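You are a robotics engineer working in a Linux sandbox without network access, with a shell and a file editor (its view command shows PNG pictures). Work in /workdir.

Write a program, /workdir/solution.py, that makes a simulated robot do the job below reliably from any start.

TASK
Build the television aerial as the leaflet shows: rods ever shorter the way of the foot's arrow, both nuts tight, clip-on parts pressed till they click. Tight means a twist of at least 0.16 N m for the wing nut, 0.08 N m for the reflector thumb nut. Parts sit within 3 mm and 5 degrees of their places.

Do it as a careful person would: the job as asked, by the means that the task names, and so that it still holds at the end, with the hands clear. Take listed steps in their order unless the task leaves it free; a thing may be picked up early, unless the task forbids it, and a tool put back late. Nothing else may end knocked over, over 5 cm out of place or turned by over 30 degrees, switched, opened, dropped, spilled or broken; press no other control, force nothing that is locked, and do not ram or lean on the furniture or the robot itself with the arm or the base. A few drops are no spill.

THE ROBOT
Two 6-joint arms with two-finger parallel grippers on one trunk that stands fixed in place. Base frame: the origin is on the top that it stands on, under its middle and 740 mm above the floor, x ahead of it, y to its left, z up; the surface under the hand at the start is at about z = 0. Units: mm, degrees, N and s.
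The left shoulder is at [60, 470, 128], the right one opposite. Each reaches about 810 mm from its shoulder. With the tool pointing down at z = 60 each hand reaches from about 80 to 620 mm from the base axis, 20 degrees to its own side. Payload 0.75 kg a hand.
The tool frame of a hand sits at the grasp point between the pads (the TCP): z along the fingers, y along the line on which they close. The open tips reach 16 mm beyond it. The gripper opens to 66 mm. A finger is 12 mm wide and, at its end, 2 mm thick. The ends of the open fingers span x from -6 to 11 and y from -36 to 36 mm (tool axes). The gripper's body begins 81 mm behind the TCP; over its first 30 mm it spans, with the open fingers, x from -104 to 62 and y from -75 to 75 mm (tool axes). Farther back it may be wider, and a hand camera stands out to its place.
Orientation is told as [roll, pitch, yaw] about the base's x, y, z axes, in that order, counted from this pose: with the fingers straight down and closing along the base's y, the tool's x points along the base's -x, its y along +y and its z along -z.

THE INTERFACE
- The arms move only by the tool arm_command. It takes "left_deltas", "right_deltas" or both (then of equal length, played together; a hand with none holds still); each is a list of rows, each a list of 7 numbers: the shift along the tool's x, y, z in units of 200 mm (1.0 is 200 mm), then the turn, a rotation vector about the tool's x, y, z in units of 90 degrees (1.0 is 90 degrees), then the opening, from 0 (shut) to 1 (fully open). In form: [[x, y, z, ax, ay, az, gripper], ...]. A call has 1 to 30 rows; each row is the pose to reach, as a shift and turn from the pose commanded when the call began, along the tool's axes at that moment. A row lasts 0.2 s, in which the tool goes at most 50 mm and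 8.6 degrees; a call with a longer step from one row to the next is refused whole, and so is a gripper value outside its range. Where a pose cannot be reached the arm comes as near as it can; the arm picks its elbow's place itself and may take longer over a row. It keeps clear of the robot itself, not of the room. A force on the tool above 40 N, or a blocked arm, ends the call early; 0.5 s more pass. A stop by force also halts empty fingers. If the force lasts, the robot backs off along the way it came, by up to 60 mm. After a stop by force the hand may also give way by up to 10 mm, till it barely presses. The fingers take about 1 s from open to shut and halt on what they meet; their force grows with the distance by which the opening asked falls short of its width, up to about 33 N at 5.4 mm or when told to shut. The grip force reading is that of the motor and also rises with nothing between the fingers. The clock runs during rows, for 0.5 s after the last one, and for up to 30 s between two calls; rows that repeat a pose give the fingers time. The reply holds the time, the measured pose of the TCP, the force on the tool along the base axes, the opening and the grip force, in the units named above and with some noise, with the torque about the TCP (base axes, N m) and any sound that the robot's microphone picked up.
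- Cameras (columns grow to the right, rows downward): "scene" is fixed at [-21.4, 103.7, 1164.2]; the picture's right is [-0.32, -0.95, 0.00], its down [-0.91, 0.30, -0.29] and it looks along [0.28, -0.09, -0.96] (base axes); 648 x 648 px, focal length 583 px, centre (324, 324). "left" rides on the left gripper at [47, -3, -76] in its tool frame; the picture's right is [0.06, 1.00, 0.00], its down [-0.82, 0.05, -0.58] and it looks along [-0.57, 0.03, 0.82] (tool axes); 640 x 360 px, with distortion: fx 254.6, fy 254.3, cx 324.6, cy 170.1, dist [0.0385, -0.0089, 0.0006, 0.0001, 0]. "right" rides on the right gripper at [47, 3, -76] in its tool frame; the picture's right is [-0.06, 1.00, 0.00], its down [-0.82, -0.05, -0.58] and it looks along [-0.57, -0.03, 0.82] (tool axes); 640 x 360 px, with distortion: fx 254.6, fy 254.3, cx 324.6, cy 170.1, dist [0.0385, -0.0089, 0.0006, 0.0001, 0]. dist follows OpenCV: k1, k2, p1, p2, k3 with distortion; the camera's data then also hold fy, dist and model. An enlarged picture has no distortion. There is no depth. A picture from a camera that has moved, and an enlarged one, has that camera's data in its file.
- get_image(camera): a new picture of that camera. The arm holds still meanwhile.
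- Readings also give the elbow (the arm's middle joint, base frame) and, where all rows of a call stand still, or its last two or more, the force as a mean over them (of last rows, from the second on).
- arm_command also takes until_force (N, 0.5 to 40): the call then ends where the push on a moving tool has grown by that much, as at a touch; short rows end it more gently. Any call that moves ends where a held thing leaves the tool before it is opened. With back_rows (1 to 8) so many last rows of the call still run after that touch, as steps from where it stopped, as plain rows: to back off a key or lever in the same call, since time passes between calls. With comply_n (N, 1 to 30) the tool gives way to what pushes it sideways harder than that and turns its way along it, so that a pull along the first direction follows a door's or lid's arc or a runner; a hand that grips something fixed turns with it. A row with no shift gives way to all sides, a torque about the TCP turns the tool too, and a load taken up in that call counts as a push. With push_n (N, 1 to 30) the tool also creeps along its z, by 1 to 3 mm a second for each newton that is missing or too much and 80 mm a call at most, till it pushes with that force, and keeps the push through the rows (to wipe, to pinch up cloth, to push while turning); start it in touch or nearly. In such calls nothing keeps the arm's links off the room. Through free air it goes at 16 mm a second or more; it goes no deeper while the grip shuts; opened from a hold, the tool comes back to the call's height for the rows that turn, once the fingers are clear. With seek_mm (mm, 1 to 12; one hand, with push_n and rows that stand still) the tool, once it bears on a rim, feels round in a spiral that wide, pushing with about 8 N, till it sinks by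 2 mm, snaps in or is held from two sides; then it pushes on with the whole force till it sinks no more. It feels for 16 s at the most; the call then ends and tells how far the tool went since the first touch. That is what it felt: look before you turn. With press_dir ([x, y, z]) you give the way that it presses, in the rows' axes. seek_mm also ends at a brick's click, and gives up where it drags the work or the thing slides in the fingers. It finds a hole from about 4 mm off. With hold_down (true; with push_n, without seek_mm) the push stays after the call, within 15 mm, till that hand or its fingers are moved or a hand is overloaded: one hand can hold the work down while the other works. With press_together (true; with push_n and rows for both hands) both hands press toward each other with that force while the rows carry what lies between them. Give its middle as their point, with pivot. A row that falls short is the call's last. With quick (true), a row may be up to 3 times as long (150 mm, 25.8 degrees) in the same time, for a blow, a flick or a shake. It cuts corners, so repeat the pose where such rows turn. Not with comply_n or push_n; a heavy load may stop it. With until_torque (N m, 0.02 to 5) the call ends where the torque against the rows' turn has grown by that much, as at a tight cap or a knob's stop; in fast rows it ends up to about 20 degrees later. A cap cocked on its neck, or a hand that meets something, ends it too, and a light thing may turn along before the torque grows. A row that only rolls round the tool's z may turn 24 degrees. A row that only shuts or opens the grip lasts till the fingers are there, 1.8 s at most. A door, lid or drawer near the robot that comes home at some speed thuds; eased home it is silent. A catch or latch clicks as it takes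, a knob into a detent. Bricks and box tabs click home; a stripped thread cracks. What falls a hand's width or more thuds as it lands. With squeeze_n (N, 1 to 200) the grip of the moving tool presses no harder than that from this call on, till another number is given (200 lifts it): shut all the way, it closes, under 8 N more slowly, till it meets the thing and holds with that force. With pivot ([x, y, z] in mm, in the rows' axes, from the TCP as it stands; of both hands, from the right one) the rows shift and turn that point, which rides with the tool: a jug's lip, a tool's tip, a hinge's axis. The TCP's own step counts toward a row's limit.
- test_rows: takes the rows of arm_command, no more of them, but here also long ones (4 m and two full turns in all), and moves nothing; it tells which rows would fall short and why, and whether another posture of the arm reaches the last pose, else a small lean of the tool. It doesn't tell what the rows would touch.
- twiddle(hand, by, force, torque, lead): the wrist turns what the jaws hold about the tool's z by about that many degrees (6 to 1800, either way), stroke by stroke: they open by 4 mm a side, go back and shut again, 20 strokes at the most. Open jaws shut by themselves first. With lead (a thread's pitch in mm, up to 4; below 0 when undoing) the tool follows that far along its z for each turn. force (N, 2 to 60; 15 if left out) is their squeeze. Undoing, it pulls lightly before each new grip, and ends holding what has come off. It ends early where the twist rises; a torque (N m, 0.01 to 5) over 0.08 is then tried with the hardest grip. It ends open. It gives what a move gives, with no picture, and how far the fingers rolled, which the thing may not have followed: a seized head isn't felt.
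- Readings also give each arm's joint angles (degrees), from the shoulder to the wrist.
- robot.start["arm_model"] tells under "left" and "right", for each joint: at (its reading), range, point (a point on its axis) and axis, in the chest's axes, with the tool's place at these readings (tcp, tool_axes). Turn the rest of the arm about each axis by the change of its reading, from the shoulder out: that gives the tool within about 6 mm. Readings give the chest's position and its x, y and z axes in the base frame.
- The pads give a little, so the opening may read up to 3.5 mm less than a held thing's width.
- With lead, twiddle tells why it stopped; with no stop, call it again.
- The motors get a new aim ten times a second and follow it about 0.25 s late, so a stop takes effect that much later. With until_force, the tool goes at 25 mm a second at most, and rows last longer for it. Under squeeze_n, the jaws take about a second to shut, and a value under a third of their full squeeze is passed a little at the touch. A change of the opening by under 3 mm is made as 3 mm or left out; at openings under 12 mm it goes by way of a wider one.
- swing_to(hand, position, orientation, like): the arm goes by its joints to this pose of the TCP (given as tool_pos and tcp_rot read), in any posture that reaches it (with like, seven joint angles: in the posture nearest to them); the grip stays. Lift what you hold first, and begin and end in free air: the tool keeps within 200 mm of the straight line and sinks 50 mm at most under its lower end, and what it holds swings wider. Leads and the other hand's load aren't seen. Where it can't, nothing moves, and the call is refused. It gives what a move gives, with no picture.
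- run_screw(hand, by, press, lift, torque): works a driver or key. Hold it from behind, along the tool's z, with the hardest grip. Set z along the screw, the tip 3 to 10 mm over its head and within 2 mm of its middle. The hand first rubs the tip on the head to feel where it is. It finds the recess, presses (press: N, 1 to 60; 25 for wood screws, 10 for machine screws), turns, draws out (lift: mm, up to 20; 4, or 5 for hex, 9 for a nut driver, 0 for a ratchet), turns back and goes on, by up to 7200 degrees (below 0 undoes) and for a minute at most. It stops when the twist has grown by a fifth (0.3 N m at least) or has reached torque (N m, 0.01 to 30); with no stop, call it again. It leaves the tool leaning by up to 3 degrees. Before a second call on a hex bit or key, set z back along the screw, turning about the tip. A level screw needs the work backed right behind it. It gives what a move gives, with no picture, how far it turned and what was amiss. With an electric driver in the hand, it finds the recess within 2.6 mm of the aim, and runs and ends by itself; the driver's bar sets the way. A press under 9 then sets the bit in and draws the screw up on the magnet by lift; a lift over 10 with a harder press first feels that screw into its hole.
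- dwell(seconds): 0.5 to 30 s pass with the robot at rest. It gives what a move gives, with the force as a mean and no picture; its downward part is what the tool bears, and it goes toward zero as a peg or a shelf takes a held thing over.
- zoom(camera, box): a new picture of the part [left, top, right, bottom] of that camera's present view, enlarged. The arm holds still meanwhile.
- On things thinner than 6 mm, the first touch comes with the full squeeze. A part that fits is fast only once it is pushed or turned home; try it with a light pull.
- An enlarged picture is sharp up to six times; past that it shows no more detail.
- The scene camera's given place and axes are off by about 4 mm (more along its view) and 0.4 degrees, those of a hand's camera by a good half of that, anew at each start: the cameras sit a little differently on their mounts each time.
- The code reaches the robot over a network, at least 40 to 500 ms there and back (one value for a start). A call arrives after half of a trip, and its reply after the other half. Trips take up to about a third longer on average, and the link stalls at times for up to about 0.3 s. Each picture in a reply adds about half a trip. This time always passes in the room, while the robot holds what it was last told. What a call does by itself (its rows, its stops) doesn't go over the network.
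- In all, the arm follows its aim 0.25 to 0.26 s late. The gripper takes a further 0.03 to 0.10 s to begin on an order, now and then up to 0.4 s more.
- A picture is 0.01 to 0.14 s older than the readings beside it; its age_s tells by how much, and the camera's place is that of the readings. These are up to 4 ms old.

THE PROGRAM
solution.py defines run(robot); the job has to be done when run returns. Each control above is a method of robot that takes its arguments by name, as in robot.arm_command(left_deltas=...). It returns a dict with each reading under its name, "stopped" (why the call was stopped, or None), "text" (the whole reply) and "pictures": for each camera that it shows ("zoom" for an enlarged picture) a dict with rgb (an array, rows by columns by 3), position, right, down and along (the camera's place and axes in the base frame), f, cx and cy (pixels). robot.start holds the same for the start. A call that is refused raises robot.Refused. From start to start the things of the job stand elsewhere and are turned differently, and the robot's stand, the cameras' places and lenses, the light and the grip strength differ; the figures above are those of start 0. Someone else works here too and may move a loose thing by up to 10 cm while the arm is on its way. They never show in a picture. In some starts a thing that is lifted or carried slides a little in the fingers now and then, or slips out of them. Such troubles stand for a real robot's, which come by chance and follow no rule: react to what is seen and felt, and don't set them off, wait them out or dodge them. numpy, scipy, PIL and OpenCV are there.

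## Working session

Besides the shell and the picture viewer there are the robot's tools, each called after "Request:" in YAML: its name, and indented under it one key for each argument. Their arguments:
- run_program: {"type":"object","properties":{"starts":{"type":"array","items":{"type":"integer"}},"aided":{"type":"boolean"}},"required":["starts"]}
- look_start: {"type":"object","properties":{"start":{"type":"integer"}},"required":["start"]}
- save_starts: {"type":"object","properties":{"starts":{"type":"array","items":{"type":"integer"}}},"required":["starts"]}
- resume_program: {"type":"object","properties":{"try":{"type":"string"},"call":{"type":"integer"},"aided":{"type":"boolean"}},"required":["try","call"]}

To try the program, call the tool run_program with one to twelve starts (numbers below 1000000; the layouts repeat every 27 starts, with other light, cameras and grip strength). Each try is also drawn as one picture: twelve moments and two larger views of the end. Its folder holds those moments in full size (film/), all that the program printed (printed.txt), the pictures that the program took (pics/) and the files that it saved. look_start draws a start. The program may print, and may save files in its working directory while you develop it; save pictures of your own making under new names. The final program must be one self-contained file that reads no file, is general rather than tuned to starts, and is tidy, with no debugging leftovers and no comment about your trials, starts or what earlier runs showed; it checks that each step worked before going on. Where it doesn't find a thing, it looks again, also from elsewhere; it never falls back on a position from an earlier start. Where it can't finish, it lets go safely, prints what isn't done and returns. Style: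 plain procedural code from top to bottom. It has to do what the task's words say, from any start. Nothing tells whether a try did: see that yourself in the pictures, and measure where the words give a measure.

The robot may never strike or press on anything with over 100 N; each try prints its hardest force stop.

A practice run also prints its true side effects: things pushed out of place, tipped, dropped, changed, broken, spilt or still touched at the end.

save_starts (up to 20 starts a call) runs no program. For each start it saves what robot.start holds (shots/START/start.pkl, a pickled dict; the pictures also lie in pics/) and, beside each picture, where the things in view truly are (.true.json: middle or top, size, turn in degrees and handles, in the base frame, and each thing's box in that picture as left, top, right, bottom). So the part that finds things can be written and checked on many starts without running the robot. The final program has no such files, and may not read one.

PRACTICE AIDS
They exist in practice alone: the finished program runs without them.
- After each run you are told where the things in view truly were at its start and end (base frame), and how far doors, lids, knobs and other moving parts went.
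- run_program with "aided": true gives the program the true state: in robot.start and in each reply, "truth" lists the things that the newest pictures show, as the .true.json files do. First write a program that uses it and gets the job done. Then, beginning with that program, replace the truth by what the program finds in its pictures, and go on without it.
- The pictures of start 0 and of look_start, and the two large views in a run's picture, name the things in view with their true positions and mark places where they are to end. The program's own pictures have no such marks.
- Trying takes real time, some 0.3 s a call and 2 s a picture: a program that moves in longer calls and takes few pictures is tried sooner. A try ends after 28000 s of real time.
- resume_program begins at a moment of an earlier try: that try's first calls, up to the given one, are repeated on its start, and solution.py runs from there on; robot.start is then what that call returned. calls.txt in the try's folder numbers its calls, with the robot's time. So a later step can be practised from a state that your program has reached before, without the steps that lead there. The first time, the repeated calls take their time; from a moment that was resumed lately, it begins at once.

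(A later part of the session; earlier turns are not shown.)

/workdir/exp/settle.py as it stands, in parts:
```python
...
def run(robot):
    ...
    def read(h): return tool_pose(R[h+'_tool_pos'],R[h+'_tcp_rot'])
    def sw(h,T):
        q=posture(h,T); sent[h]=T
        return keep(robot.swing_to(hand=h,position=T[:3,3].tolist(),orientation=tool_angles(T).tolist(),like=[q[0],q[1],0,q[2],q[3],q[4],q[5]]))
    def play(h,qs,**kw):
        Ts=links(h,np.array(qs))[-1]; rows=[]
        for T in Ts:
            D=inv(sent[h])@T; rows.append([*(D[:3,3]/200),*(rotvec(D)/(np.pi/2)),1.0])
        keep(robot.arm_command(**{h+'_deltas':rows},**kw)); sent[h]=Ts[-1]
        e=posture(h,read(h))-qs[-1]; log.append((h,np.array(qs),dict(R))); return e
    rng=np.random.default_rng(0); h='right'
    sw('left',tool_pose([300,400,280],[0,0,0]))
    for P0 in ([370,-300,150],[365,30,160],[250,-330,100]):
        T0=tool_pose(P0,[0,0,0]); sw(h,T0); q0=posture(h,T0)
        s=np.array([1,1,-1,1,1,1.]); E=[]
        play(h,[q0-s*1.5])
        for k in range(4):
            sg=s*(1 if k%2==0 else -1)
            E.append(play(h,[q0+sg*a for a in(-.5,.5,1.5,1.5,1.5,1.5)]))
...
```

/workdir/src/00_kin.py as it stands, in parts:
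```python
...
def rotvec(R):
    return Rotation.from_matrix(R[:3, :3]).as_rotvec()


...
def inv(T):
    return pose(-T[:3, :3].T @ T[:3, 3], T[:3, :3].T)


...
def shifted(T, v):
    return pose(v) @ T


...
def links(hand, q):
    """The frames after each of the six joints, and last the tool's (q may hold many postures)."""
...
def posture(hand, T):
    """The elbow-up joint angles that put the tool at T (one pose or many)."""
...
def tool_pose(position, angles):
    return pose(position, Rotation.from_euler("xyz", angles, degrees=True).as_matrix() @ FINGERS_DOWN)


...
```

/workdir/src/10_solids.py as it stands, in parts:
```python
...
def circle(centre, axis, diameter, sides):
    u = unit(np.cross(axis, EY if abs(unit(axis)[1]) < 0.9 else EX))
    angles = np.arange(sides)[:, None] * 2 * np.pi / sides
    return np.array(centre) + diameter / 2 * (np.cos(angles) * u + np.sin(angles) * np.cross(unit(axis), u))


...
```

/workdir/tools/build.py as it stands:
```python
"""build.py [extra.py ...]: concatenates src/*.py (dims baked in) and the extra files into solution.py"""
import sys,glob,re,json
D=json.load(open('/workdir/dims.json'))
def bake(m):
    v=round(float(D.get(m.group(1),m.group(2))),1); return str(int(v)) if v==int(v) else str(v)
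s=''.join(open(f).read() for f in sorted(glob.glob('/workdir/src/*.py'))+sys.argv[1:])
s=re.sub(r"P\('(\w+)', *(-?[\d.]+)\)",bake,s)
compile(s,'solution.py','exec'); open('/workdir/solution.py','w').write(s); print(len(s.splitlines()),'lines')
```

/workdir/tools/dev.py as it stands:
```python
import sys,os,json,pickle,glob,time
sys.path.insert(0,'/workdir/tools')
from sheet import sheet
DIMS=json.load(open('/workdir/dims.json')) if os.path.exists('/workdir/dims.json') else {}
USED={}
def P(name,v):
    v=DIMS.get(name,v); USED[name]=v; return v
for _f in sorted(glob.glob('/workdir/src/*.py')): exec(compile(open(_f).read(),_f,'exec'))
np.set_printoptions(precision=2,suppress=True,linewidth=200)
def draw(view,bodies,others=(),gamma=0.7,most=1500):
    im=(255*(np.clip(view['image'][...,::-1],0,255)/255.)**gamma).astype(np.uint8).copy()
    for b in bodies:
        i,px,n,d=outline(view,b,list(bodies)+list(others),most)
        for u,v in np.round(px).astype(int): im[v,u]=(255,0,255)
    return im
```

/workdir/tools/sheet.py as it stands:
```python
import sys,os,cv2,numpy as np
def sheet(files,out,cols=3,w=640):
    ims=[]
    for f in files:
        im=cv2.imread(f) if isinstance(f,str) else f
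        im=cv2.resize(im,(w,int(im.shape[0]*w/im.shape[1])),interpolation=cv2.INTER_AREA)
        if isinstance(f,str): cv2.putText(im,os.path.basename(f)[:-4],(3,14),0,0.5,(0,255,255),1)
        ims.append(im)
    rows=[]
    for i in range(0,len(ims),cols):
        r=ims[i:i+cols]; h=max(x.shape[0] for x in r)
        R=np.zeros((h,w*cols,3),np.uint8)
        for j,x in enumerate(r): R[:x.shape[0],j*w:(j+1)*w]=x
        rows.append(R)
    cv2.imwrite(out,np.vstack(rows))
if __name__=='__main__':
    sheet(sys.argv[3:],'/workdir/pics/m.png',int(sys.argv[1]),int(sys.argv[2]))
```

Request:
run_program:
  starts: [1,2]

```text
start 1: the program crashed; ended at 62 s after 38 calls; force stops 0; side effects: none; picture: runs/007_start1/film.png
truly, at the start (base frame, mm): aerial boom middle [205.0, 20.0, 20.0], turned -90.0 degrees; boom clamp middle [113.0, -293.0, 6.0], turned -138.0 degrees; reflector grid middle [388.0, 418.0, 58.0], turned -86.0 degrees; balun board middle [400.0, 285.0, 24.0], turned -90.0 degrees; aerial mast middle [168.0, 307.0, 18.0], turned 142.0 degrees; wing nut middle [213.0, -397.0, 15.0], turned 169.0 degrees; red aerial rod middle [385.0, -330.0, 21.0], turned -90.0 degrees; orange aerial rod middle [385.0, -225.0, 21.0], turned -90.0 degrees; yellow aerial rod middle [385.0, -400.0, 21.0], turned -90.0 degrees; green aerial rod middle [385.0, -295.0, 21.0], turned -90.0 degrees; blue aerial rod middle [385.0, -365.0, 21.0], turned -90.0 degrees; white aerial rod middle [385.0, -260.0, 21.0], turned -90.0 degrees; reflector thumb nut middle [273.0, -269.0, 15.0], turned 37.0 degrees; dipole loop middle [360.0, 350.0, 26.0], turned -90.0 degrees; grey dipole lid middle [315.0, 285.0, 13.0], turned -90.0 degrees; aerial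 foot middle [365.0, 30.0, 28.0], turned -90.0 degrees
truly, at the end (base frame, mm): aerial boom middle [205.0, 20.0, 20.0], turned -90.0 degrees; boom clamp middle [113.0, -293.0, 6.0], turned -138.0 degrees; reflector grid middle [388.0, 418.0, 58.0], turned -86.0 degrees; balun board middle [400.0, 285.0, 24.0], turned -90.0 degrees; aerial mast middle [168.0, 307.0, 18.0], turned 142.0 degrees; wing nut middle [213.0, -397.0, 15.0], turned 169.0 degrees; red aerial rod middle [385.0, -330.0, 21.0], turned -90.0 degrees; orange aerial rod middle [385.0, -225.0, 21.0], turned -90.0 degrees; yellow aerial rod middle [385.0, -400.0, 21.0], turned -90.0 degrees; green aerial rod middle [385.0, -295.0, 21.0], turned -90.0 degrees; blue aerial rod middle [385.0, -365.0, 21.0], turned -90.0 degrees; white aerial rod middle [385.0, -260.0, 21.0], turned -90.0 degrees; reflector thumb nut middle [273.0, -269.0, 15.0], turned 37.0 degrees; dipole loop middle [360.0, 350.0, 26.0], turned -90.0 degrees; grey dipole lid middle [315.0, 285.0, 13.0], turned -90.0 degrees; red dust cap middle [508.0, 296.0, 17.0], turned -93.0 degrees
[370, -300, 150] [[-0.18  0.    1.01 -0.16 -0.26 -0.43]
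 [ 0.27  1.22 -0.32 -0.08  0.7   0.21]
 [-0.2  -0.1   0.75 -0.11  0.19 -0.45]
 [ 0.09  1.12  0.2   0.29  0.1  -0.06]]
d [ 0.15  0.61  0.27  0.2  -0.05  0.19] bias [-0.06  0.51  0.47  0.09  0.15 -0.26]
0.15 [-0.55  1.22 -2.26] [1.15 0.42 1.14] [-0.65  0.42 -0.26] [-0.65  0.62  0.34]
0.15 [-0.97 -1.05 -0.55] [ 0.83  0.75 -0.45] [ 0.73 -0.75  1.05] [-0.57 -0.75  1.55]
0.15 [-1.83 -0.22 -0.37] [ 0.37 -0.02 -0.37] [ 1.07 -0.62  1.93] [1.47 0.28 1.53]
0.4 [ 0.76 -0.56  1.39] [0.76 0.34 0.89] [-0.64 -0.26  0.69] [0.06 0.14 0.09]
0.4 [-0.53  0.27  1.48] [ 0.07 -0.83 -0.52] [-0.13  1.87 -0.82] [-0.13  1.87 -1.32]
0.4 [0.1  1.05 0.13] [ 0.3  -1.05 -2.67] [-0.8  -0.35  3.43] [-0.7  -0.05  1.93]
Traceback (most recent call last):
  File "solution.py", line 590, in run
    T0=tool_pose(P0,[0,0,0]); sw(h,T0); q0=posture(h,T0)
                              ~~^^^^^^
  File "solution.py", line 580, in sw
    return keep(robot.swing_to(hand=h,position=T[:3,3].tolist(),orientation=tool_angles(T).tolist(),like=[q[0],q[1],0,q[2],q[3],q[4],q[5]]))
                ~~~~~~~~~~~~~~^^^^^^^^^^^^^^^^^^^^^^^^^^^^^^^^^^^^^^^^^^^^^^^^^^^^^^^^^^^^^^^^^^^^^^^^^^^^^^^^^^^^^^^^^^^^^^^^^^^^^^^^^^^^^
Refused: it found no way there; nothing moved

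start 2: the program crashed; ended at 63 s after 38 calls; force stops 0; side effects: none; picture: runs/007_start2/film.png
truly, at the start (base frame, mm): aerial boom middle [151.0, -44.0, 8.0], turned 91.0 degrees; boom clamp middle [94.0, -282.0, 6.0], turned -83.0 degrees; reflector grid middle [360.0, 425.0, 58.0], turned -90.0 degrees; balun board middle [448.0, 264.0, 24.0], turned -107.0 degrees; aerial mast middle [146.0, 306.0, 16.0], turned -72.0 degrees; wing nut middle [261.0, -278.0, 15.0], turned 120.0 degrees; red aerial rod middle [224.0, -334.0, 15.0], turned -5.0 degrees; orange aerial rod middle [385.0, -225.0, 21.0], turned -90.0 degrees; yellow aerial rod middle [385.0, -400.0, 21.0], turned -90.0 degrees; green aerial rod middle [385.0, -295.0, 21.0], turned -90.0 degrees; blue aerial rod middle [385.0, -365.0, 21.0], turned -90.0 degrees; white aerial rod middle [385.0, -260.0, 21.0], turned -90.0 degrees; reflector thumb nut middle [157.0, -326.0, 7.0], turned -94.0 degrees; dipole loop middle [360.0, 350.0, 26.0], turned -90.0 degrees; grey dipole lid middle [315.0, 285.0, 13.0], turned -90.0 degrees; red dust cap middle [265.0, 255.0, 17.0], turned -2.0 degrees
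truly, at the end (base frame, mm): aerial boom middle [151.0, -44.0, 8.0], turned 91.0 degrees; boom clamp middle [94.0, -282.0, 6.0], turned -83.0 degrees; reflector grid middle [360.0, 425.0, 58.0], turned -90.0 degrees; balun board middle [448.0, 264.0, 24.0], turned -107.0 degrees; aerial mast middle [146.0, 306.0, 16.0], turned -72.0 degrees; wing nut middle [261.0, -278.0, 15.0], turned 120.0 degrees; red aerial rod middle [224.0, -334.0, 15.0], turned -5.0 degrees; orange aerial rod middle [385.0, -225.0, 21.0], turned -90.0 degrees; yellow aerial rod middle [385.0, -400.0, 21.0], turned -90.0 degrees; green aerial rod middle [385.0, -295.0, 21.0], turned -90.0 degrees; blue aerial rod middle [385.0, -365.0, 21.0], turned -90.0 degrees; white aerial rod middle [385.0, -260.0, 21.0], turned -90.0 degrees; reflector thumb nut middle [157.0, -326.0, 7.0], turned -94.0 degrees; dipole loop middle [360.0, 350.0, 26.0], turned -90.0 degrees; grey dipole lid middle [315.0, 285.0, 13.0], turned -90.0 degrees; red dust cap middle [265.0, 255.0, 17.0], turned -2.0 degrees
[370, -300, 150] [[-0.12 -0.05  0.98 -0.38 -0.17 -0.21]
 [ 0.12  1.42 -0.04  0.25  0.4  -0.03]
 [-0.17 -0.02  1.15 -0.31 -0.28  0.12]
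 [ 0.17  1.04  0.46  0.15  0.1   0.16]]
d [0.17 0.53 0.34 0.23 0.19 0.02] bias [-0.    0.51  0.8  -0.08 -0.09  0.14]
0.15 [0.35 0.62 0.64] [-0.15  0.62  0.64] [ 0.35 -0.28 -0.76] [ 1.15  0.42 -0.26]
0.15 [ 0.53 -0.25 -1.85] [ 0.03  0.65 -0.15] [-0.27 -0.35 -0.55] [ 0.23 -0.15  2.25]
0.15 [0.77 0.28 1.43] [ 0.67 -1.92  0.33] [-0.63  1.38 -0.37] [-0.93  1.78  0.83]
0.4 [-0.24  0.74  0.79] [-0.64  0.84 -2.01] [ 0.56 -0.36  0.69] [ 0.46 -0.06  0.79]
0.4 [-0.23 -0.43  0.68] [ 0.27 -0.93 -0.22] [0.57 1.17 1.18] [0.27 1.67 0.98]
0.4 [-0.9   1.25  0.03] [-0.3   0.25  0.03] [ 0.9  -1.35  1.43] [ 0.8  -0.15  1.23]
Traceback (most recent call last):
  File "solution.py", line 590, in run
    T0=tool_pose(P0,[0,0,0]); sw(h,T0); q0=posture(h,T0)
                              ~~^^^^^^
  File "solution.py", line 580, in sw
    return keep(robot.swing_to(hand=h,position=T[:3,3].tolist(),orientation=tool_angles(T).tolist(),like=[q[0],q[1],0,q[2],q[3],q[4],q[5]]))
                ~~~~~~~~~~~~~~^^^^^^^^^^^^^^^^^^^^^^^^^^^^^^^^^^^^^^^^^^^^^^^^^^^^^^^^^^^^^^^^^^^^^^^^^^^^^^^^^^^^^^^^^^^^^^^^^^^^^^^^^^^^^
Refused: it found no way there; nothing moved
```

```bash
cd /workdir && cat > /tmp/a7.py <<'E'
import sys; sys.path.insert(0,'/workdir/tools')
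from dev import *
L=pickle.load(open('runs/006_start1/survey.pkl','rb'))
h='right'; Es=[];Ts=[]
for k,l in enumerate(L):
    r=l['reply']; T=tool_pose(r[h+'_tool_pos'],r[h+'_tcp_rot']); c=l['cmd']
    qr=posture(h,T); qc=posture(h,c); F=links(h,qr)
    ax=[F[i][:3,a] for i,a in enumerate((2,1,1,2,1,2))]
    f=np.array(r[h+'_wrist_force']); t=np.array(r[h+'_ft_torque'])
    tau=np.array([ax[i]@(np.cross(T[:3,3]-F[i][:3,3],f)/1000+t) for i in range(6)])
    Es.append(qr-qc);Ts.append(tau)
    print(k,np.round(qr-qc,2),np.round(tau,2))
Es=np.array(Es);Ts=np.array(Ts)
for j in range(6):
    p=np.polyfit(Es[:,j],Ts[:,j],1); print(j,p,np.std(Ts[:,j]-np.polyval(p,Es[:,j])),np.std(Ts[:,j]))
E
python /tmp/a7.py | sed 's/  */ /g' | tail -45
```

```text
23 [0.13 1.18 0.23 0.01 0.07 0.02] [-0.1 0.43 -1.06 -0.06 -1.04 0.01]
24 [ 0.1 1.28 0.31 0.02 0.11 -0.02] [ 0.53 0.52 0.02 0.29 -0.36 0.02]
25 [ 0.08 1.36 0.57 0.08 0.08 -0.07] [ 0.04 0.65 -0.1 0.04 -0.52 0.01]
26 [ 0.05 1.42 0.43 0.04 0.3 -0.08] [-0.23 0.95 0.75 -0.09 -0.05 0.03]
27 [ 0.08 1.29 0.3 -0.01 0.47 -0.03] [-0.12 0.72 0.14 -0.08 -0.37 -0.04]
28 [ 0.08 1.24 0.1 0.03 0.57 -0.05] [-0.26 0.32 -0.24 -0.13 -0.2 0.02]
29 [ 0.08 1.17 -0.05 0.02 0.59 -0.04] [ 0.17 0.4 -0.24 0.12 -0.27 0.02]
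30 [ 0.06 0.93 -0.19 0. 0.52 -0.05] [ 0.17 -0.24 -0.52 0.14 -0.12 0.03]
31 [-0.03 0.51 -0.46 0.03 0.62 -0.14] [-0.16 -0.51 -0.84 -0.07 -0.2 0.01]
32 [ 0.37 0.83 -0.5 -0.47 0.79 0.38] [ 0.21 0.11 -0.74 0.07 -0.47 -0.03]
33 [ 0.17 1.08 -0.23 -0.33 0.32 0.22] [ 0.19 0.16 -0.79 0.03 -0.53 -0.06]
34 [ 0.09 1.44 -0.36 -0.33 0.38 0.16] [ 0.06 0.02 -1.12 0.04 -0.64 0.01]
35 [-0.29 1.16 0.23 0.12 -0.3 -0.27] [ 0.01 -0.02 -1.23 0.09 -0.89 0. ]
36 [-0.06 0.89 0.58 -0.03 -0.23 0.24] [-0.15 0.19 0.08 -0.01 -0.09 0.04]
37 [-0.3 0.25 0.7 0.19 -0.02 -0.18] [-0.2 -0. 1. -0.08 0.56 0.01]
38 [ 0.13 -0.16 1.21 -0.21 -0.37 0.41] [0.14 0.21 1.52 0.03 0.82 0.01]
39 [ 0.17 0.16 0.93 -0.16 -0.1 0.11] [ 0.24 0.69 1.8 0.07 0.76 -0.01]
40 [ 0.12 -0.01 1.11 -0.27 -0.51 0.07] [ 0.47 0.1 1.58 0.16 0.9 -0.01]
41 [-0.13 0.54 0.36 0.01 0. -0.16] [-0.12 -0.18 -0.42 -0.04 -0.09 0. ]
42 [-0.39 1.08 0.06 0.2 0.35 -0.41] [ 0.1 0.06 -1.22 0.11 -0.75 0.01]
43 [-0.5 1.43 0.01 0.41 0.3 -0.5 ] [-0.1 -0.28 -1.64 0.04 -0.87 0.03]
44 [-0.34 1.13 0.47 0.12 -0.3 -0.3 ] [-0.11 0.29 -1.34 -0.1 -0.93 0. ]
45 [-0.26 1.04 0.48 0.16 0.09 0.06] [-0.01 0.45 -0.23 0.12 -0.46 0.07]
46 [-0.15 1.01 0.45 0.08 -0.07 0.21] [-0.12 0.23 -1.1 -0.05 -0.74 0.02]
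47 [-0.15 0.99 0.46 0.09 -0.06 -0.4 ] [ 0.02 0.45 0.22 0.07 -0.19 0.01]
48 [-0.14 0.98 0.45 0.07 0.09 -0.27] [ 0.12 0.61 -0.04 0.1 -0.44 0.03]
49 [ 0.08 1.02 0.38 -0.18 0.17 0.05] [-0.07 0.66 -0.14 -0. -0.38 0.03]
50 [ 0.09 0.39 0.58 0.06 0.02 -0.04] [-0.04 0.36 1.61 -0.06 0.79 -0.03]
51 [ 0.09 0.46 0.41 0.06 0.11 -0.04] [0.21 0.19 1.09 0.07 0.52 0. ]
52 [-0.07 1.48 -0.34 0.06 0.34 -0.1 ] [ 0.08 0.09 -1.48 0.07 -0.94 -0. ]
53 [-0.02 1.42 -0.22 0.06 0.28 -0.06] [-0.3 0.24 -1.31 -0.13 -0.87 0.02]
54 [-0.12 0.12 0.92 0.08 -0.16 -0.16] [-0.12 0.26 1.1 -0.01 0.5 0.01]
55 [-0.12 0.19 0.79 0.08 -0.09 -0.26] [-0.17 0.28 1.36 -0.03 0.68 0.02]
56 [-0.01 1.3 -0.01 0.08 0.24 -0.06] [ 0.07 0.13 -1.35 0.1 -0.89 0.01]
57 [-0.05 1.16 0.13 0.02 0.15 -0.17] [-0.16 -0.16 -1.7 -0.04 -0.97 0.02]
58 [-0.38 1.25 0.81 0.01 -0.14 -0.5 ] [-0.18 0.95 0.57 -0.11 -0.2 -0.03]
59 [-0.37 1.26 0.64 0.01 0.03 -0.49] [-0.19 0.68 0.59 -0.08 -0.05 0.01]
60 [-0.22 0.47 -0.14 0.02 0.13 -0.23] [-0.03 -0.49 -0.68 0.02 -0.13 0.02]
61 [-0.21 0.49 -0.08 0.02 0.05 -0.22] [-0.03 -0.66 -0.62 0.01 0.04 -0.02]
0 [0.32 0.02] 0.1594359022761138 0.16981395246234773
1 [0.22 0. ] 0.3531372723864466 0.3689752370249125
2 [ 2.01 -0.75] 0.5958617016190202 0.9790441711393948
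3 [-0.05 0.02] 0.08592745143164489 0.08617330350559559
4 [-0.75 -0.07] 0.5221025083196409 0.5511650017658657
5 [0. 0.01] 0.02158850391814379 0.021602907028377593
```

```bash
cd /workdir && python - <<'E'
s=open('exp/settle.py').read()
a=s.index("    rng=np.random")
s=s[:a]+'''    h='right'
    T0=tool_pose([370,-300,150],[0,0,0]); sw(h,T0); q0=posture(h,T0)
    for j,step in ((0,.06),(1,.15),(2,.15)):
        q=q0.copy()
        for sg in [1]*14+[-1]*20+[1]*6:
            q[j]+=sg*step; play(h,[q]*2)
    s=np.array([1,1,-1,1,1,1.])
    for k in range(12):
        sg=s*(1 if k%2==0 else -1)
        play(h,[q0+sg*a for a in(-.5,.5,1.5,1.5,1.5,1.5)])
    for k in range(8): play(h,[q0+sg*1.5]*3)
    for k in range(8):
        play(h,[q0+s*1.6*(-1)**i*(1-i/14) for i in range(14)]+[q0]*2)
    print({k:v for k,v in robot.test_rows(right_deltas=[[0,0,0,0,0,0,1],[-1,0,0,0,0,0,1],[-4,0,0,0,0,0,1],[0.6,1.6,0,0,0,0,1]]).items()})
    pickle.dump(log,open('log.pkl','wb'))
'''
open('exp/settle.py','w').write(s)
E
python tools/build.py exp/settle.py
```

```text
601 lines
```

Request:
run_program:
  starts: [1]

```text
start 1: the program ran to its end; ended at 193 s after 150 calls; force stops 0; side effects: none; picture: runs/008_start1/film.png
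truly, at the start (base frame, mm): aerial boom middle [205.0, 20.0, 20.0], turned -90.0 degrees; boom clamp middle [113.0, -293.0, 6.0], turned -138.0 degrees; reflector grid middle [388.0, 418.0, 58.0], turned -86.0 degrees; balun board middle [400.0, 285.0, 24.0], turned -90.0 degrees; aerial mast middle [168.0, 307.0, 18.0], turned 142.0 degrees; wing nut middle [213.0, -397.0, 15.0], turned 169.0 degrees; red aerial rod middle [385.0, -330.0, 21.0], turned -90.0 degrees; orange aerial rod middle [385.0, -225.0, 21.0], turned -90.0 degrees; yellow aerial rod middle [385.0, -400.0, 21.0], turned -90.0 degrees; green aerial rod middle [385.0, -295.0, 21.0], turned -90.0 degrees; blue aerial rod middle [385.0, -365.0, 21.0], turned -90.0 degrees; white aerial rod middle [385.0, -260.0, 21.0], turned -90.0 degrees; reflector thumb nut middle [273.0, -269.0, 15.0], turned 37.0 degrees; dipole loop middle [360.0, 350.0, 26.0], turned -90.0 degrees; grey dipole lid middle [315.0, 285.0, 13.0], turned -90.0 degrees; aerial foot middle [365.0, 30.0, 28.0], turned -90.0 degrees
truly, at the end (base frame, mm): aerial boom middle [205.0, 20.0, 20.0], turned -90.0 degrees; boom clamp middle [113.0, -293.0, 6.0], turned -138.0 degrees; reflector grid middle [388.0, 418.0, 58.0], turned -86.0 degrees; balun board middle [400.0, 285.0, 24.0], turned -90.0 degrees; aerial mast middle [168.0, 307.0, 18.0], turned 142.0 degrees; wing nut middle [213.0, -397.0, 15.0], turned 169.0 degrees; red aerial rod middle [385.0, -330.0, 21.0], turned -90.0 degrees; orange aerial rod middle [385.0, -225.0, 21.0], turned -90.0 degrees; yellow aerial rod middle [385.0, -400.0, 21.0], turned -90.0 degrees; green aerial rod middle [385.0, -295.0, 21.0], turned -90.0 degrees; blue aerial rod middle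 [385.0, -365.0, 21.0], turned -90.0 degrees; white aerial rod middle [385.0, -260.0, 21.0], turned -90.0 degrees; reflector thumb nut middle [273.0, -269.0, 15.0], turned 37.0 degrees; dipole loop middle [360.0, 350.0, 26.0], turned -90.0 degrees; grey dipole lid middle [315.0, 285.0, 13.0], turned -90.0 degrees; aerial foot middle [365.0, 30.0, 28.0], turned -90.0 degrees
{'stopped': None, 'text': 'right hand would fall short: row 3, 4 (row 3: the arm is stretched; short by 570.0 mm and 0.0 degrees; another posture of the arm reaches the last pose)', 'right hand would fall short': 'row 3, 4 (row 3: the arm is stretched; short by 570.0 mm and 0.0 degrees; another posture of the arm reaches the last pose)', 'pictures': {}}
```

```bash
cd /workdir && cat > /tmp/a8.py <<'E'
import sys; sys.path.insert(0,'/workdir/tools')
from dev import *
L=pickle.load(open('runs/008_start1/log.pkl','rb'))
h='right'; T0=tool_pose([370,-300,150],[0,0,0]); q0=posture(h,T0)
Q=np.array([posture(h,tool_pose(r[h+'_tool_pos'],r[h+'_tcp_rot']))-q0 for _,_,r in L]); C=np.array([qs[-1]-q0 for _,qs,_ in L])
W,H=1300,260; im=np.full((H*6,W,3),255,np.uint8)
for j in range(6):
    cv2.line(im,(0,H*j+H//2),(W,H*j+H//2),(200,200,200))
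    for A,col in((C,(0,0,255)),(Q,(255,0,0))):
        pts=np.int32(np.c_[np.arange(len(A))*W/len(A),H*j+H/2-A[:,j]*(120 if j in(0,3,5) else 50)])
        cv2.polylines(im,[pts],False,col,1,cv2.LINE_AA)
        for p in pts: cv2.circle(im,tuple(p),2,col,-1)
cv2.imwrite('pics/m.png',im)
for k in range(120,148): print(k,Q[k]-C[k],np.array(L[k][2][h+'_tool_pos'])-links(h,C[k]+q0)[-1][:3,3])
E
python /tmp/a8.py| sed 's/  */ /g'
```

```text
120 [ 0.18 0.03 0.91 -0.09 -0.1 -0.08] [-3.93 -1.36 -4.66]
121 [0.31 0.96 0.24 0.1 0.32 0.11] [-2.72 1.13 -7.1 ]
122 [ 0.2 -0.53 1.58 -0.07 -0.23 0.33] [-6.63 -2.76 -4.56]
123 [ 0.49 0.92 0.33 -0.03 0.45 0.32] [-3.82 1.23 -7.3 ]
124 [-0.07 -0.08 0.92 -0.03 0.07 0.16] [-3.83 -2.86 -4.06]
125 [0.23 0.9 0.51 0.11 0.33 0.12] [-3.72 0.03 -8.1 ]
126 [ 0.22 -0.35 1.2 -0.09 -0.02 -0.03] [-5.63 -2.06 -3.76]
127 [0.33 0.84 0.46 0.06 0.35 0.34] [-3.82 0.53 -7.5 ]
128 [ 0.23 -0.16 0.94 -0.26 0.14 0.21] [-4.73 -2.16 -3.66]
129 [0.39 1.05 0.41 0.06 0.2 0.5 ] [-3.22 1.23 -8.5 ]
130 [ 0.19 -0.13 1.08 -0.4 -0.06 0.3 ] [-4.33 -2.76 -4.56]
131 [0.44 1.09 0.58 0.11 0.08 0.74] [-3.82 1.43 -9.6 ]
132 [0.43 1.07 0.61 0.11 0.08 0.73] [-3.92 1.33 -9.6 ]
133 [ 0.45 0.99 0.71 0.06 -0.03 0.77] [-4.02 1.23 -9.6 ]
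134 [ 0.44 0.96 0.73 0.06 -0.03 0.76] [-4.12 1.13 -9.6 ]
135 [ 0.44 0.94 0.76 0.06 -0.04 0.75] [-4.22 1.03 -9.6 ]
136 [ 0.42 0.92 0.76 0.06 -0.02 0.74] [-4.22 0.93 -9.5 ]
137 [ 0.43 0.91 0.78 0.06 -0.02 0.75] [-4.32 0.93 -9.5 ]
138 [0.42 0.91 0.72 0.06 0.04 0.74] [-4.22 0.93 -9.2 ]
139 [0.42 0.88 0.75 0.06 0.03 0.73] [-4.32 0.83 -9.2 ]
140 [ 0.19 0.32 0.83 -0.04 0.24 0.09] [-4.7 -1.4 -6.1]
141 [ 0.27 0.43 0.61 -0.13 0.17 0.4 ] [-3.6 -0.6 -5.7]
142 [ 0.31 0.5 0.73 -0.09 -0.15 0.33] [-3.3 0. -6.7]
143 [ 0.11 0.26 0.74 -0.09 0.08 0.43] [-3.5 -1.5 -5.3]
144 [ 0.14 0.48 0.74 0.05 -0.11 0.12] [-3.2 -0.6 -6.7]
145 [ 0.28 0.01 0.97 -0.14 0.02 0.42] [-4.8 -1.2 -4.9]
146 [ 0.11 0.03 1.12 -0.04 0.01 0.12] [-5.1 -2.2 -5.8]
147 [ 0.14 0.34 0.72 -0.09 0.02 0.36] [-3.3 -1.2 -5.7]
```

View /workdir/pics/m.png

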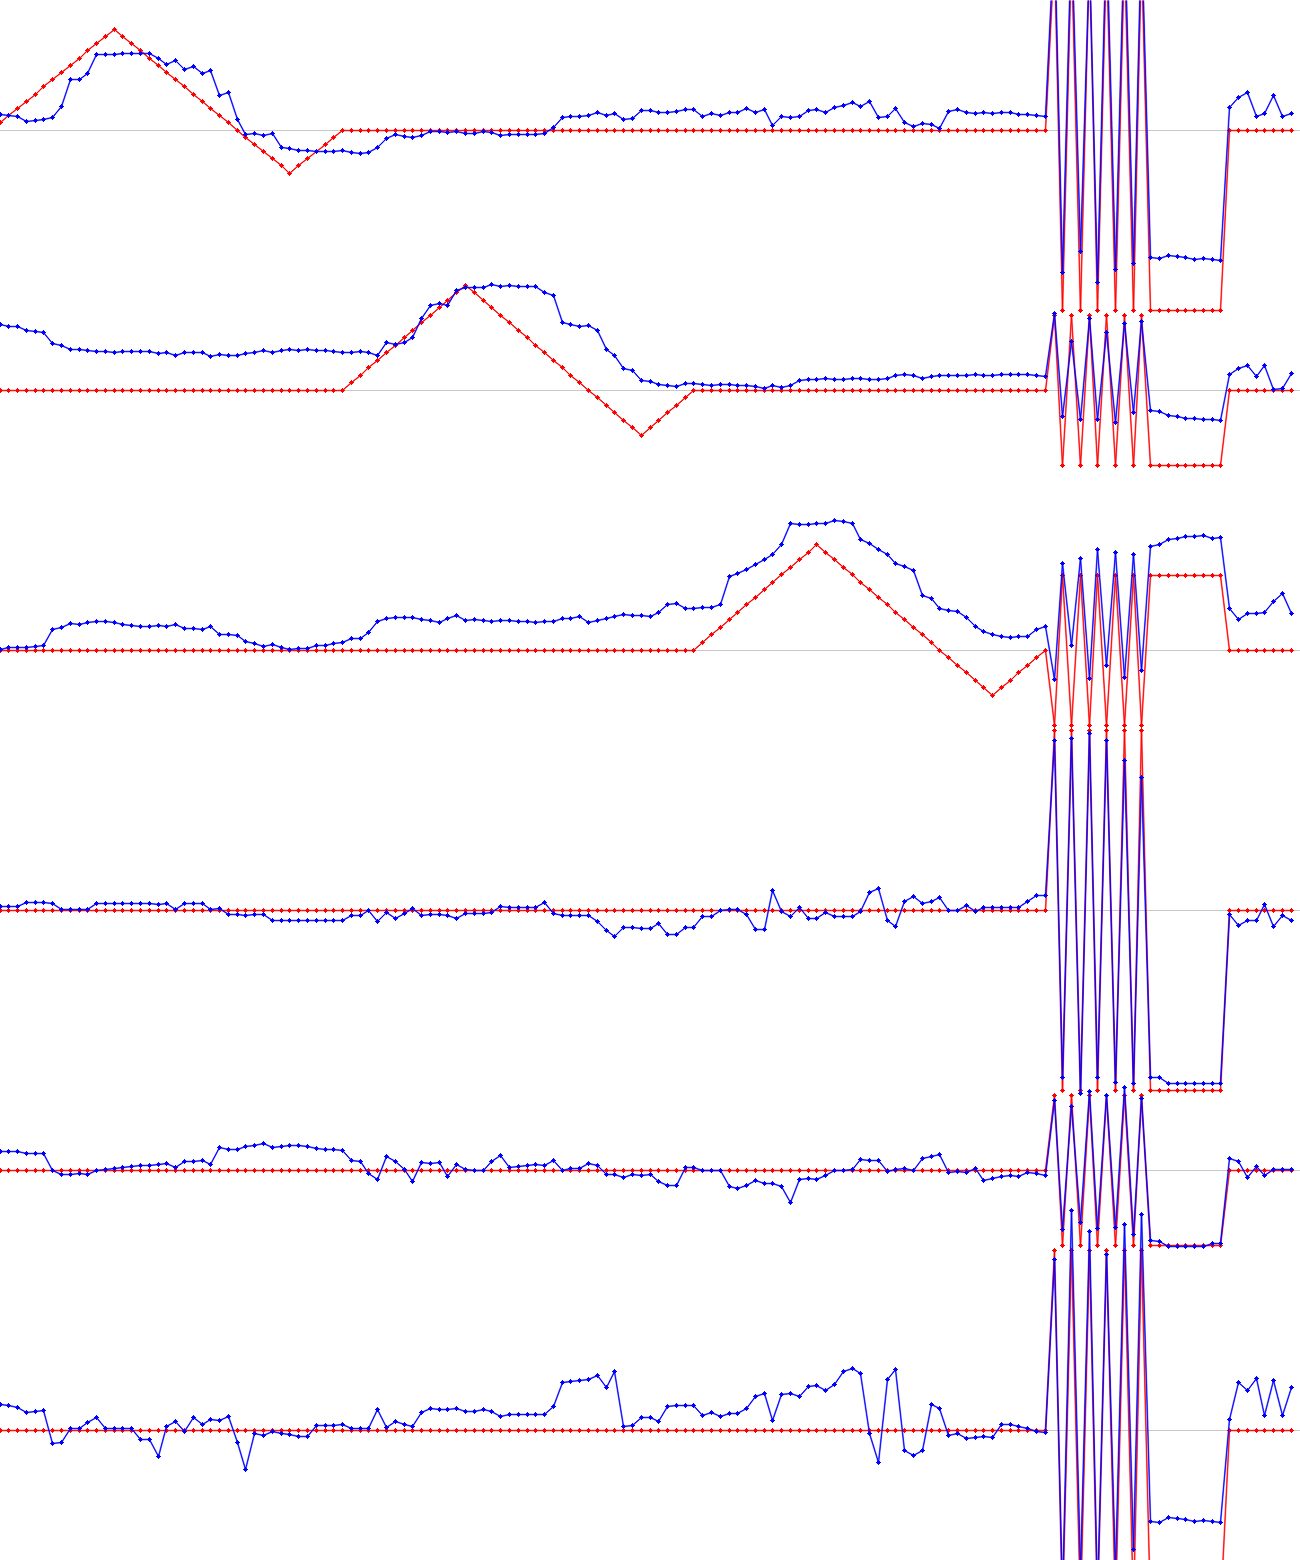

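```bash
cd /workdir && python - <<'E'
s=open('exp/settle.py').read()
a=s.index("    h='right'\n")
s=s[:a]+'''    h='right'; rng=np.random.default_rng(1)
    T0=tool_pose([370,-300,150],[0,0,0]); sw(h,T0)
    d=np.array([.15,.55,.35,.1,.1,.15]); mid=np.array([0,.55,.5,0,.1,0])
    def J(q):
        F=links(h,q); p=F[-1][:3,3]; ax=[F[i][:3,a] for i,a in enumerate((2,1,1,2,1,2))]
        return np.array([np.r_[np.cross(ax[i],p-F[i][:3,3])*np.pi/180,ax[i]] for i in range(6)]).T
    out={}
    for trial in range(8):
      for mode in ('cart','joint','wrist','soft'):
        T=shifted(T0,rng.uniform(-15,15,3)); q=posture(h,T); top=posture(h,shifted(T,[0,0,15])); s=np.sign(q-top)*(abs(q-top)>.3)
        play(h,[top-mid]*2+[top+(q-top)*t-mid+s*d for t in(.4,.8,1,1)])
        errs=[]
        for it in range(7):
            E=np.r_[T[:3,3]-read(h)[:3,3],np.degrees(rotvec(T@inv(read(h))))]; errs.append(E)
            if it==6: break
            qc=posture(h,sent[h]); qr=posture(h,read(h))
            if mode=='cart': new=posture(h,shifted(sent[h],E[:3]*[1,1,.5]))
            elif mode=='joint':
                dq=q-qr; edge=qr-mid+np.sign(dq)*d*.7
                new=np.where(abs(dq)>.05,np.where(dq>0,np.maximum(edge,qc),np.minimum(edge,qc))+dq*.8,qc)
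            elif mode=='wrist':
                new=qc.copy(); new[3:5]+=np.linalg.solve(J(qr)[:2,3:5],E[:2])
            else:
                W=np.array([1,1,.3,.5,.5,.5]); A=J(qr)*W[:,None]; cost=np.array([2,6,4,.5,.5,.3])
                new=qc+np.linalg.solve(A.T@A+np.diag(cost**2),A.T@(E*W))
            play(h,[new]*2)
        out.setdefault(mode,[]).append(errs)
    for m,e in out.items():
        e=np.array(e); print(m,'lat rms',np.sqrt((e[:,:,:2]**2).sum(2).mean(0)),'z',np.sqrt((e[:,:,2]**2).mean(0)),'tilt',np.sqrt((e[:,-1,3:]**2).mean(0)))
        print(np.linalg.norm(e[:,:,:2],axis=2))
'''
open('exp/settle.py','w').write(s)
E
python tools/build.py exp/settle.py
```

```text
616 lines
```

Request:
run_program:
  starts: [1]

```text
start 1: the program ran to its end; ended at 266 s after 225 calls; force stops 0; side effects: none; picture: runs/009_start1/film.png
truly, at the start (base frame, mm): aerial boom middle [205.0, 20.0, 20.0], turned -90.0 degrees; boom clamp middle [113.0, -293.0, 6.0], turned -138.0 degrees; reflector grid middle [388.0, 418.0, 58.0], turned -86.0 degrees; balun board middle [400.0, 285.0, 24.0], turned -90.0 degrees; aerial mast middle [168.0, 307.0, 18.0], turned 142.0 degrees; wing nut middle [213.0, -397.0, 15.0], turned 169.0 degrees; red aerial rod middle [385.0, -330.0, 21.0], turned -90.0 degrees; orange aerial rod middle [385.0, -225.0, 21.0], turned -90.0 degrees; yellow aerial rod middle [385.0, -400.0, 21.0], turned -90.0 degrees; green aerial rod middle [385.0, -295.0, 21.0], turned -90.0 degrees; blue aerial rod middle [385.0, -365.0, 21.0], turned -90.0 degrees; white aerial rod middle [385.0, -260.0, 21.0], turned -90.0 degrees; reflector thumb nut middle [273.0, -269.0, 15.0], turned 37.0 degrees; dipole loop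 middle [360.0, 350.0, 26.0], turned -90.0 degrees; grey dipole lid middle [315.0, 285.0, 13.0], turned -90.0 degrees; aerial foot middle [365.0, 30.0, 28.0], turned -90.0 degrees
truly, at the end (base frame, mm): aerial boom middle [205.0, 20.0, 20.0], turned -90.0 degrees; boom clamp middle [113.0, -293.0, 6.0], turned -138.0 degrees; reflector grid middle [388.0, 418.0, 58.0], turned -86.0 degrees; balun board middle [400.0, 285.0, 24.0], turned -90.0 degrees; aerial mast middle [168.0, 307.0, 18.0], turned 142.0 degrees; wing nut middle [213.0, -397.0, 15.0], turned 169.0 degrees; red aerial rod middle [385.0, -330.0, 21.0], turned -90.0 degrees; orange aerial rod middle [385.0, -225.0, 21.0], turned -90.0 degrees; yellow aerial rod middle [385.0, -400.0, 21.0], turned -90.0 degrees; green aerial rod middle [385.0, -295.0, 21.0], turned -90.0 degrees; blue aerial rod middle [385.0, -365.0, 21.0], turned -90.0 degrees; white aerial rod middle [385.0, -260.0, 21.0], turned -90.0 degrees; reflector thumb nut middle [273.0, -269.0, 15.0], turned 37.0 degrees; dipole loop middle [360.0, 350.0, 26.0], turned -90.0 degrees; grey dipole lid middle [315.0, 285.0, 13.0], turned -90.0 degrees; aerial foot middle [365.0, 30.0, 28.0], turned -90.0 degrees
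cart lat rms [1.45 0.68 0.74 0.85 1.32 0.76 0.69] z [0.78 1.94 2.27 2.38 1.96 1.27 1.02] tilt [0.33 0.54 0.11]
[[0.67 0.19 0.69 1.25 1.89 0.62 0.71]
 [1.55 0.75 0.68 0.91 1.   1.5  1.09]
 [1.79 1.01 1.55 0.87 0.78 0.51 0.57]
 [1.31 0.64 0.1  0.19 0.19 0.29 0.59]
 [2.03 0.58 0.65 1.04 2.22 0.4  0.67]
 [1.92 1.01 0.66 0.91 0.93 0.81 0.21]
 [0.79 0.48 0.37 0.75 0.75 0.54 0.74]
 [0.79 0.24 0.19 0.3  1.52 0.76 0.64]]
joint lat rms [1.54 1.01 0.75 0.82 1.03 1.07 0.98] z [0.82 2.03 1.38 0.74 0.91 0.69 0.32] tilt [0.07 0.15 0.12]
[[0.45 0.86 0.76 0.65 0.57 2.37 1.84]
 [0.84 0.55 0.24 0.81 0.94 0.72 0.51]
 [2.43 0.71 0.43 0.34 0.22 0.39 0.21]
 [1.57 1.47 0.59 1.04 2.06 0.47 0.73]
 [1.73 1.39 0.47 0.59 0.54 0.41 1.25]
 [2.34 1.4  1.46 1.22 0.67 0.73 0.57]
 [0.78 0.5  0.25 0.31 0.96 0.4  0.74]
 [0.86 0.53 0.97 1.06 1.14 1.34 0.99]]
wrist lat rms [1.42 0.76 0.96 0.8  0.89 0.5  0.7 ] z [1.04 1.95 2.35 2.74 3.08 3.25 3.39] tilt [0.27 0.39 0.12]
[[1.66 0.78 1.25 1.14 1.26 0.67 0.58]
 [1.24 0.84 0.88 1.07 1.02 0.35 0.35]
 [0.4  0.43 0.36 0.64 1.12 0.58 0.68]
 [2.2  1.09 1.69 0.52 0.4  0.41 1.5 ]
 [1.91 0.92 0.77 0.56 0.26 0.36 0.22]
 [0.9  0.71 0.89 0.89 0.54 0.29 0.32]
 [1.18 0.69 0.76 0.95 1.37 0.8  0.75]
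 [1.04 0.28 0.35 0.17 0.17 0.17 0.17]]
soft lat rms [1.26 0.63 0.75 0.72 0.72 0.67 0.88] z [1.36 1.89 2.25 2.41 2.51 2.45 2.46] tilt [0.27 0.35 0.12]
[[2.04 0.56 1.24 1.03 0.73 0.4  0.5 ]
 [0.82 0.28 0.33 0.47 0.47 0.51 1.28]
 [1.   0.72 0.55 1.03 1.03 0.89 0.87]
 [2.2  0.74 1.17 1.21 0.6  0.58 0.45]
 [0.54 0.64 0.98 0.26 0.26 0.42 1.21]
 [0.62 0.45 0.15 0.38 1.02 0.87 0.78]
 [0.87 0.97 0.44 0.38 0.35 0.37 0.7 ]
 [0.83 0.35 0.26 0.13 0.86 1.   0.86]]
```

```bash
cd /workdir
cat > /tmp/t.py <<'E'
import sys; sys.path.insert(0,'/workdir/tools')
from dev import *
D=pickle.load(open('runs/004_start1/tiles.pkl','rb'))
print({k:v for k,v in D['scene'].items() if k!='rgb'})
for p in D['tiles'][:3]: print({k:v for k,v in p.items() if k!='rgb'})
ims=[]
for s in range(20):
    ims.append(pickle.load(open(f'shots/{s}/start.pkl','rb'))['pictures']['scene']['rgb'][...,::-1].copy())
sheet(ims,'pics/m.png',5,324)
E
python /tmp/t.py
```

```text
{'position': array([-271.6,   38.8, 1396.3]), 'right': array([-0.05, -1.  ,  0.  ]), 'down': array([-0.91,  0.05, -0.41]), 'along': array([ 0.41, -0.02, -0.91]), 'f': 890.2, 'cx': 324.0, 'cy': 324.0, 'age_s': 0.107}
{'position': array([-271.6,   38.8, 1396.3]), 'right': array([-0.05, -1.  ,  0.  ]), 'down': array([-0.91,  0.05, -0.41]), 'along': array([ 0.41, -0.02, -0.91]), 'f': 2347.7, 'cx': -206.5, 'cy': 68.3, 'age_s': 0.113}
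{'position': array([-271.6,   38.8, 1396.3]), 'right': array([-0.05, -1.  ,  0.  ]), 'down': array([-0.91,  0.05, -0.41]), 'along': array([ 0.41, -0.02, -0.91]), 'f': 2338.2, 'cx': -157.5, 'cy': 47.5, 'age_s': 0.086}
{'position': array([-271.6,   38.8, 1396.3]), 'right': array([-0.05, -1.  ,  0.  ]), 'down': array([-0.91,  0.05, -0.41]), 'along': array([ 0.41, -0.02, -0.91]), 'f': 2329.7, 'cx': 295.5, 'cy': 26.7, 'age_s': 0.102}
```

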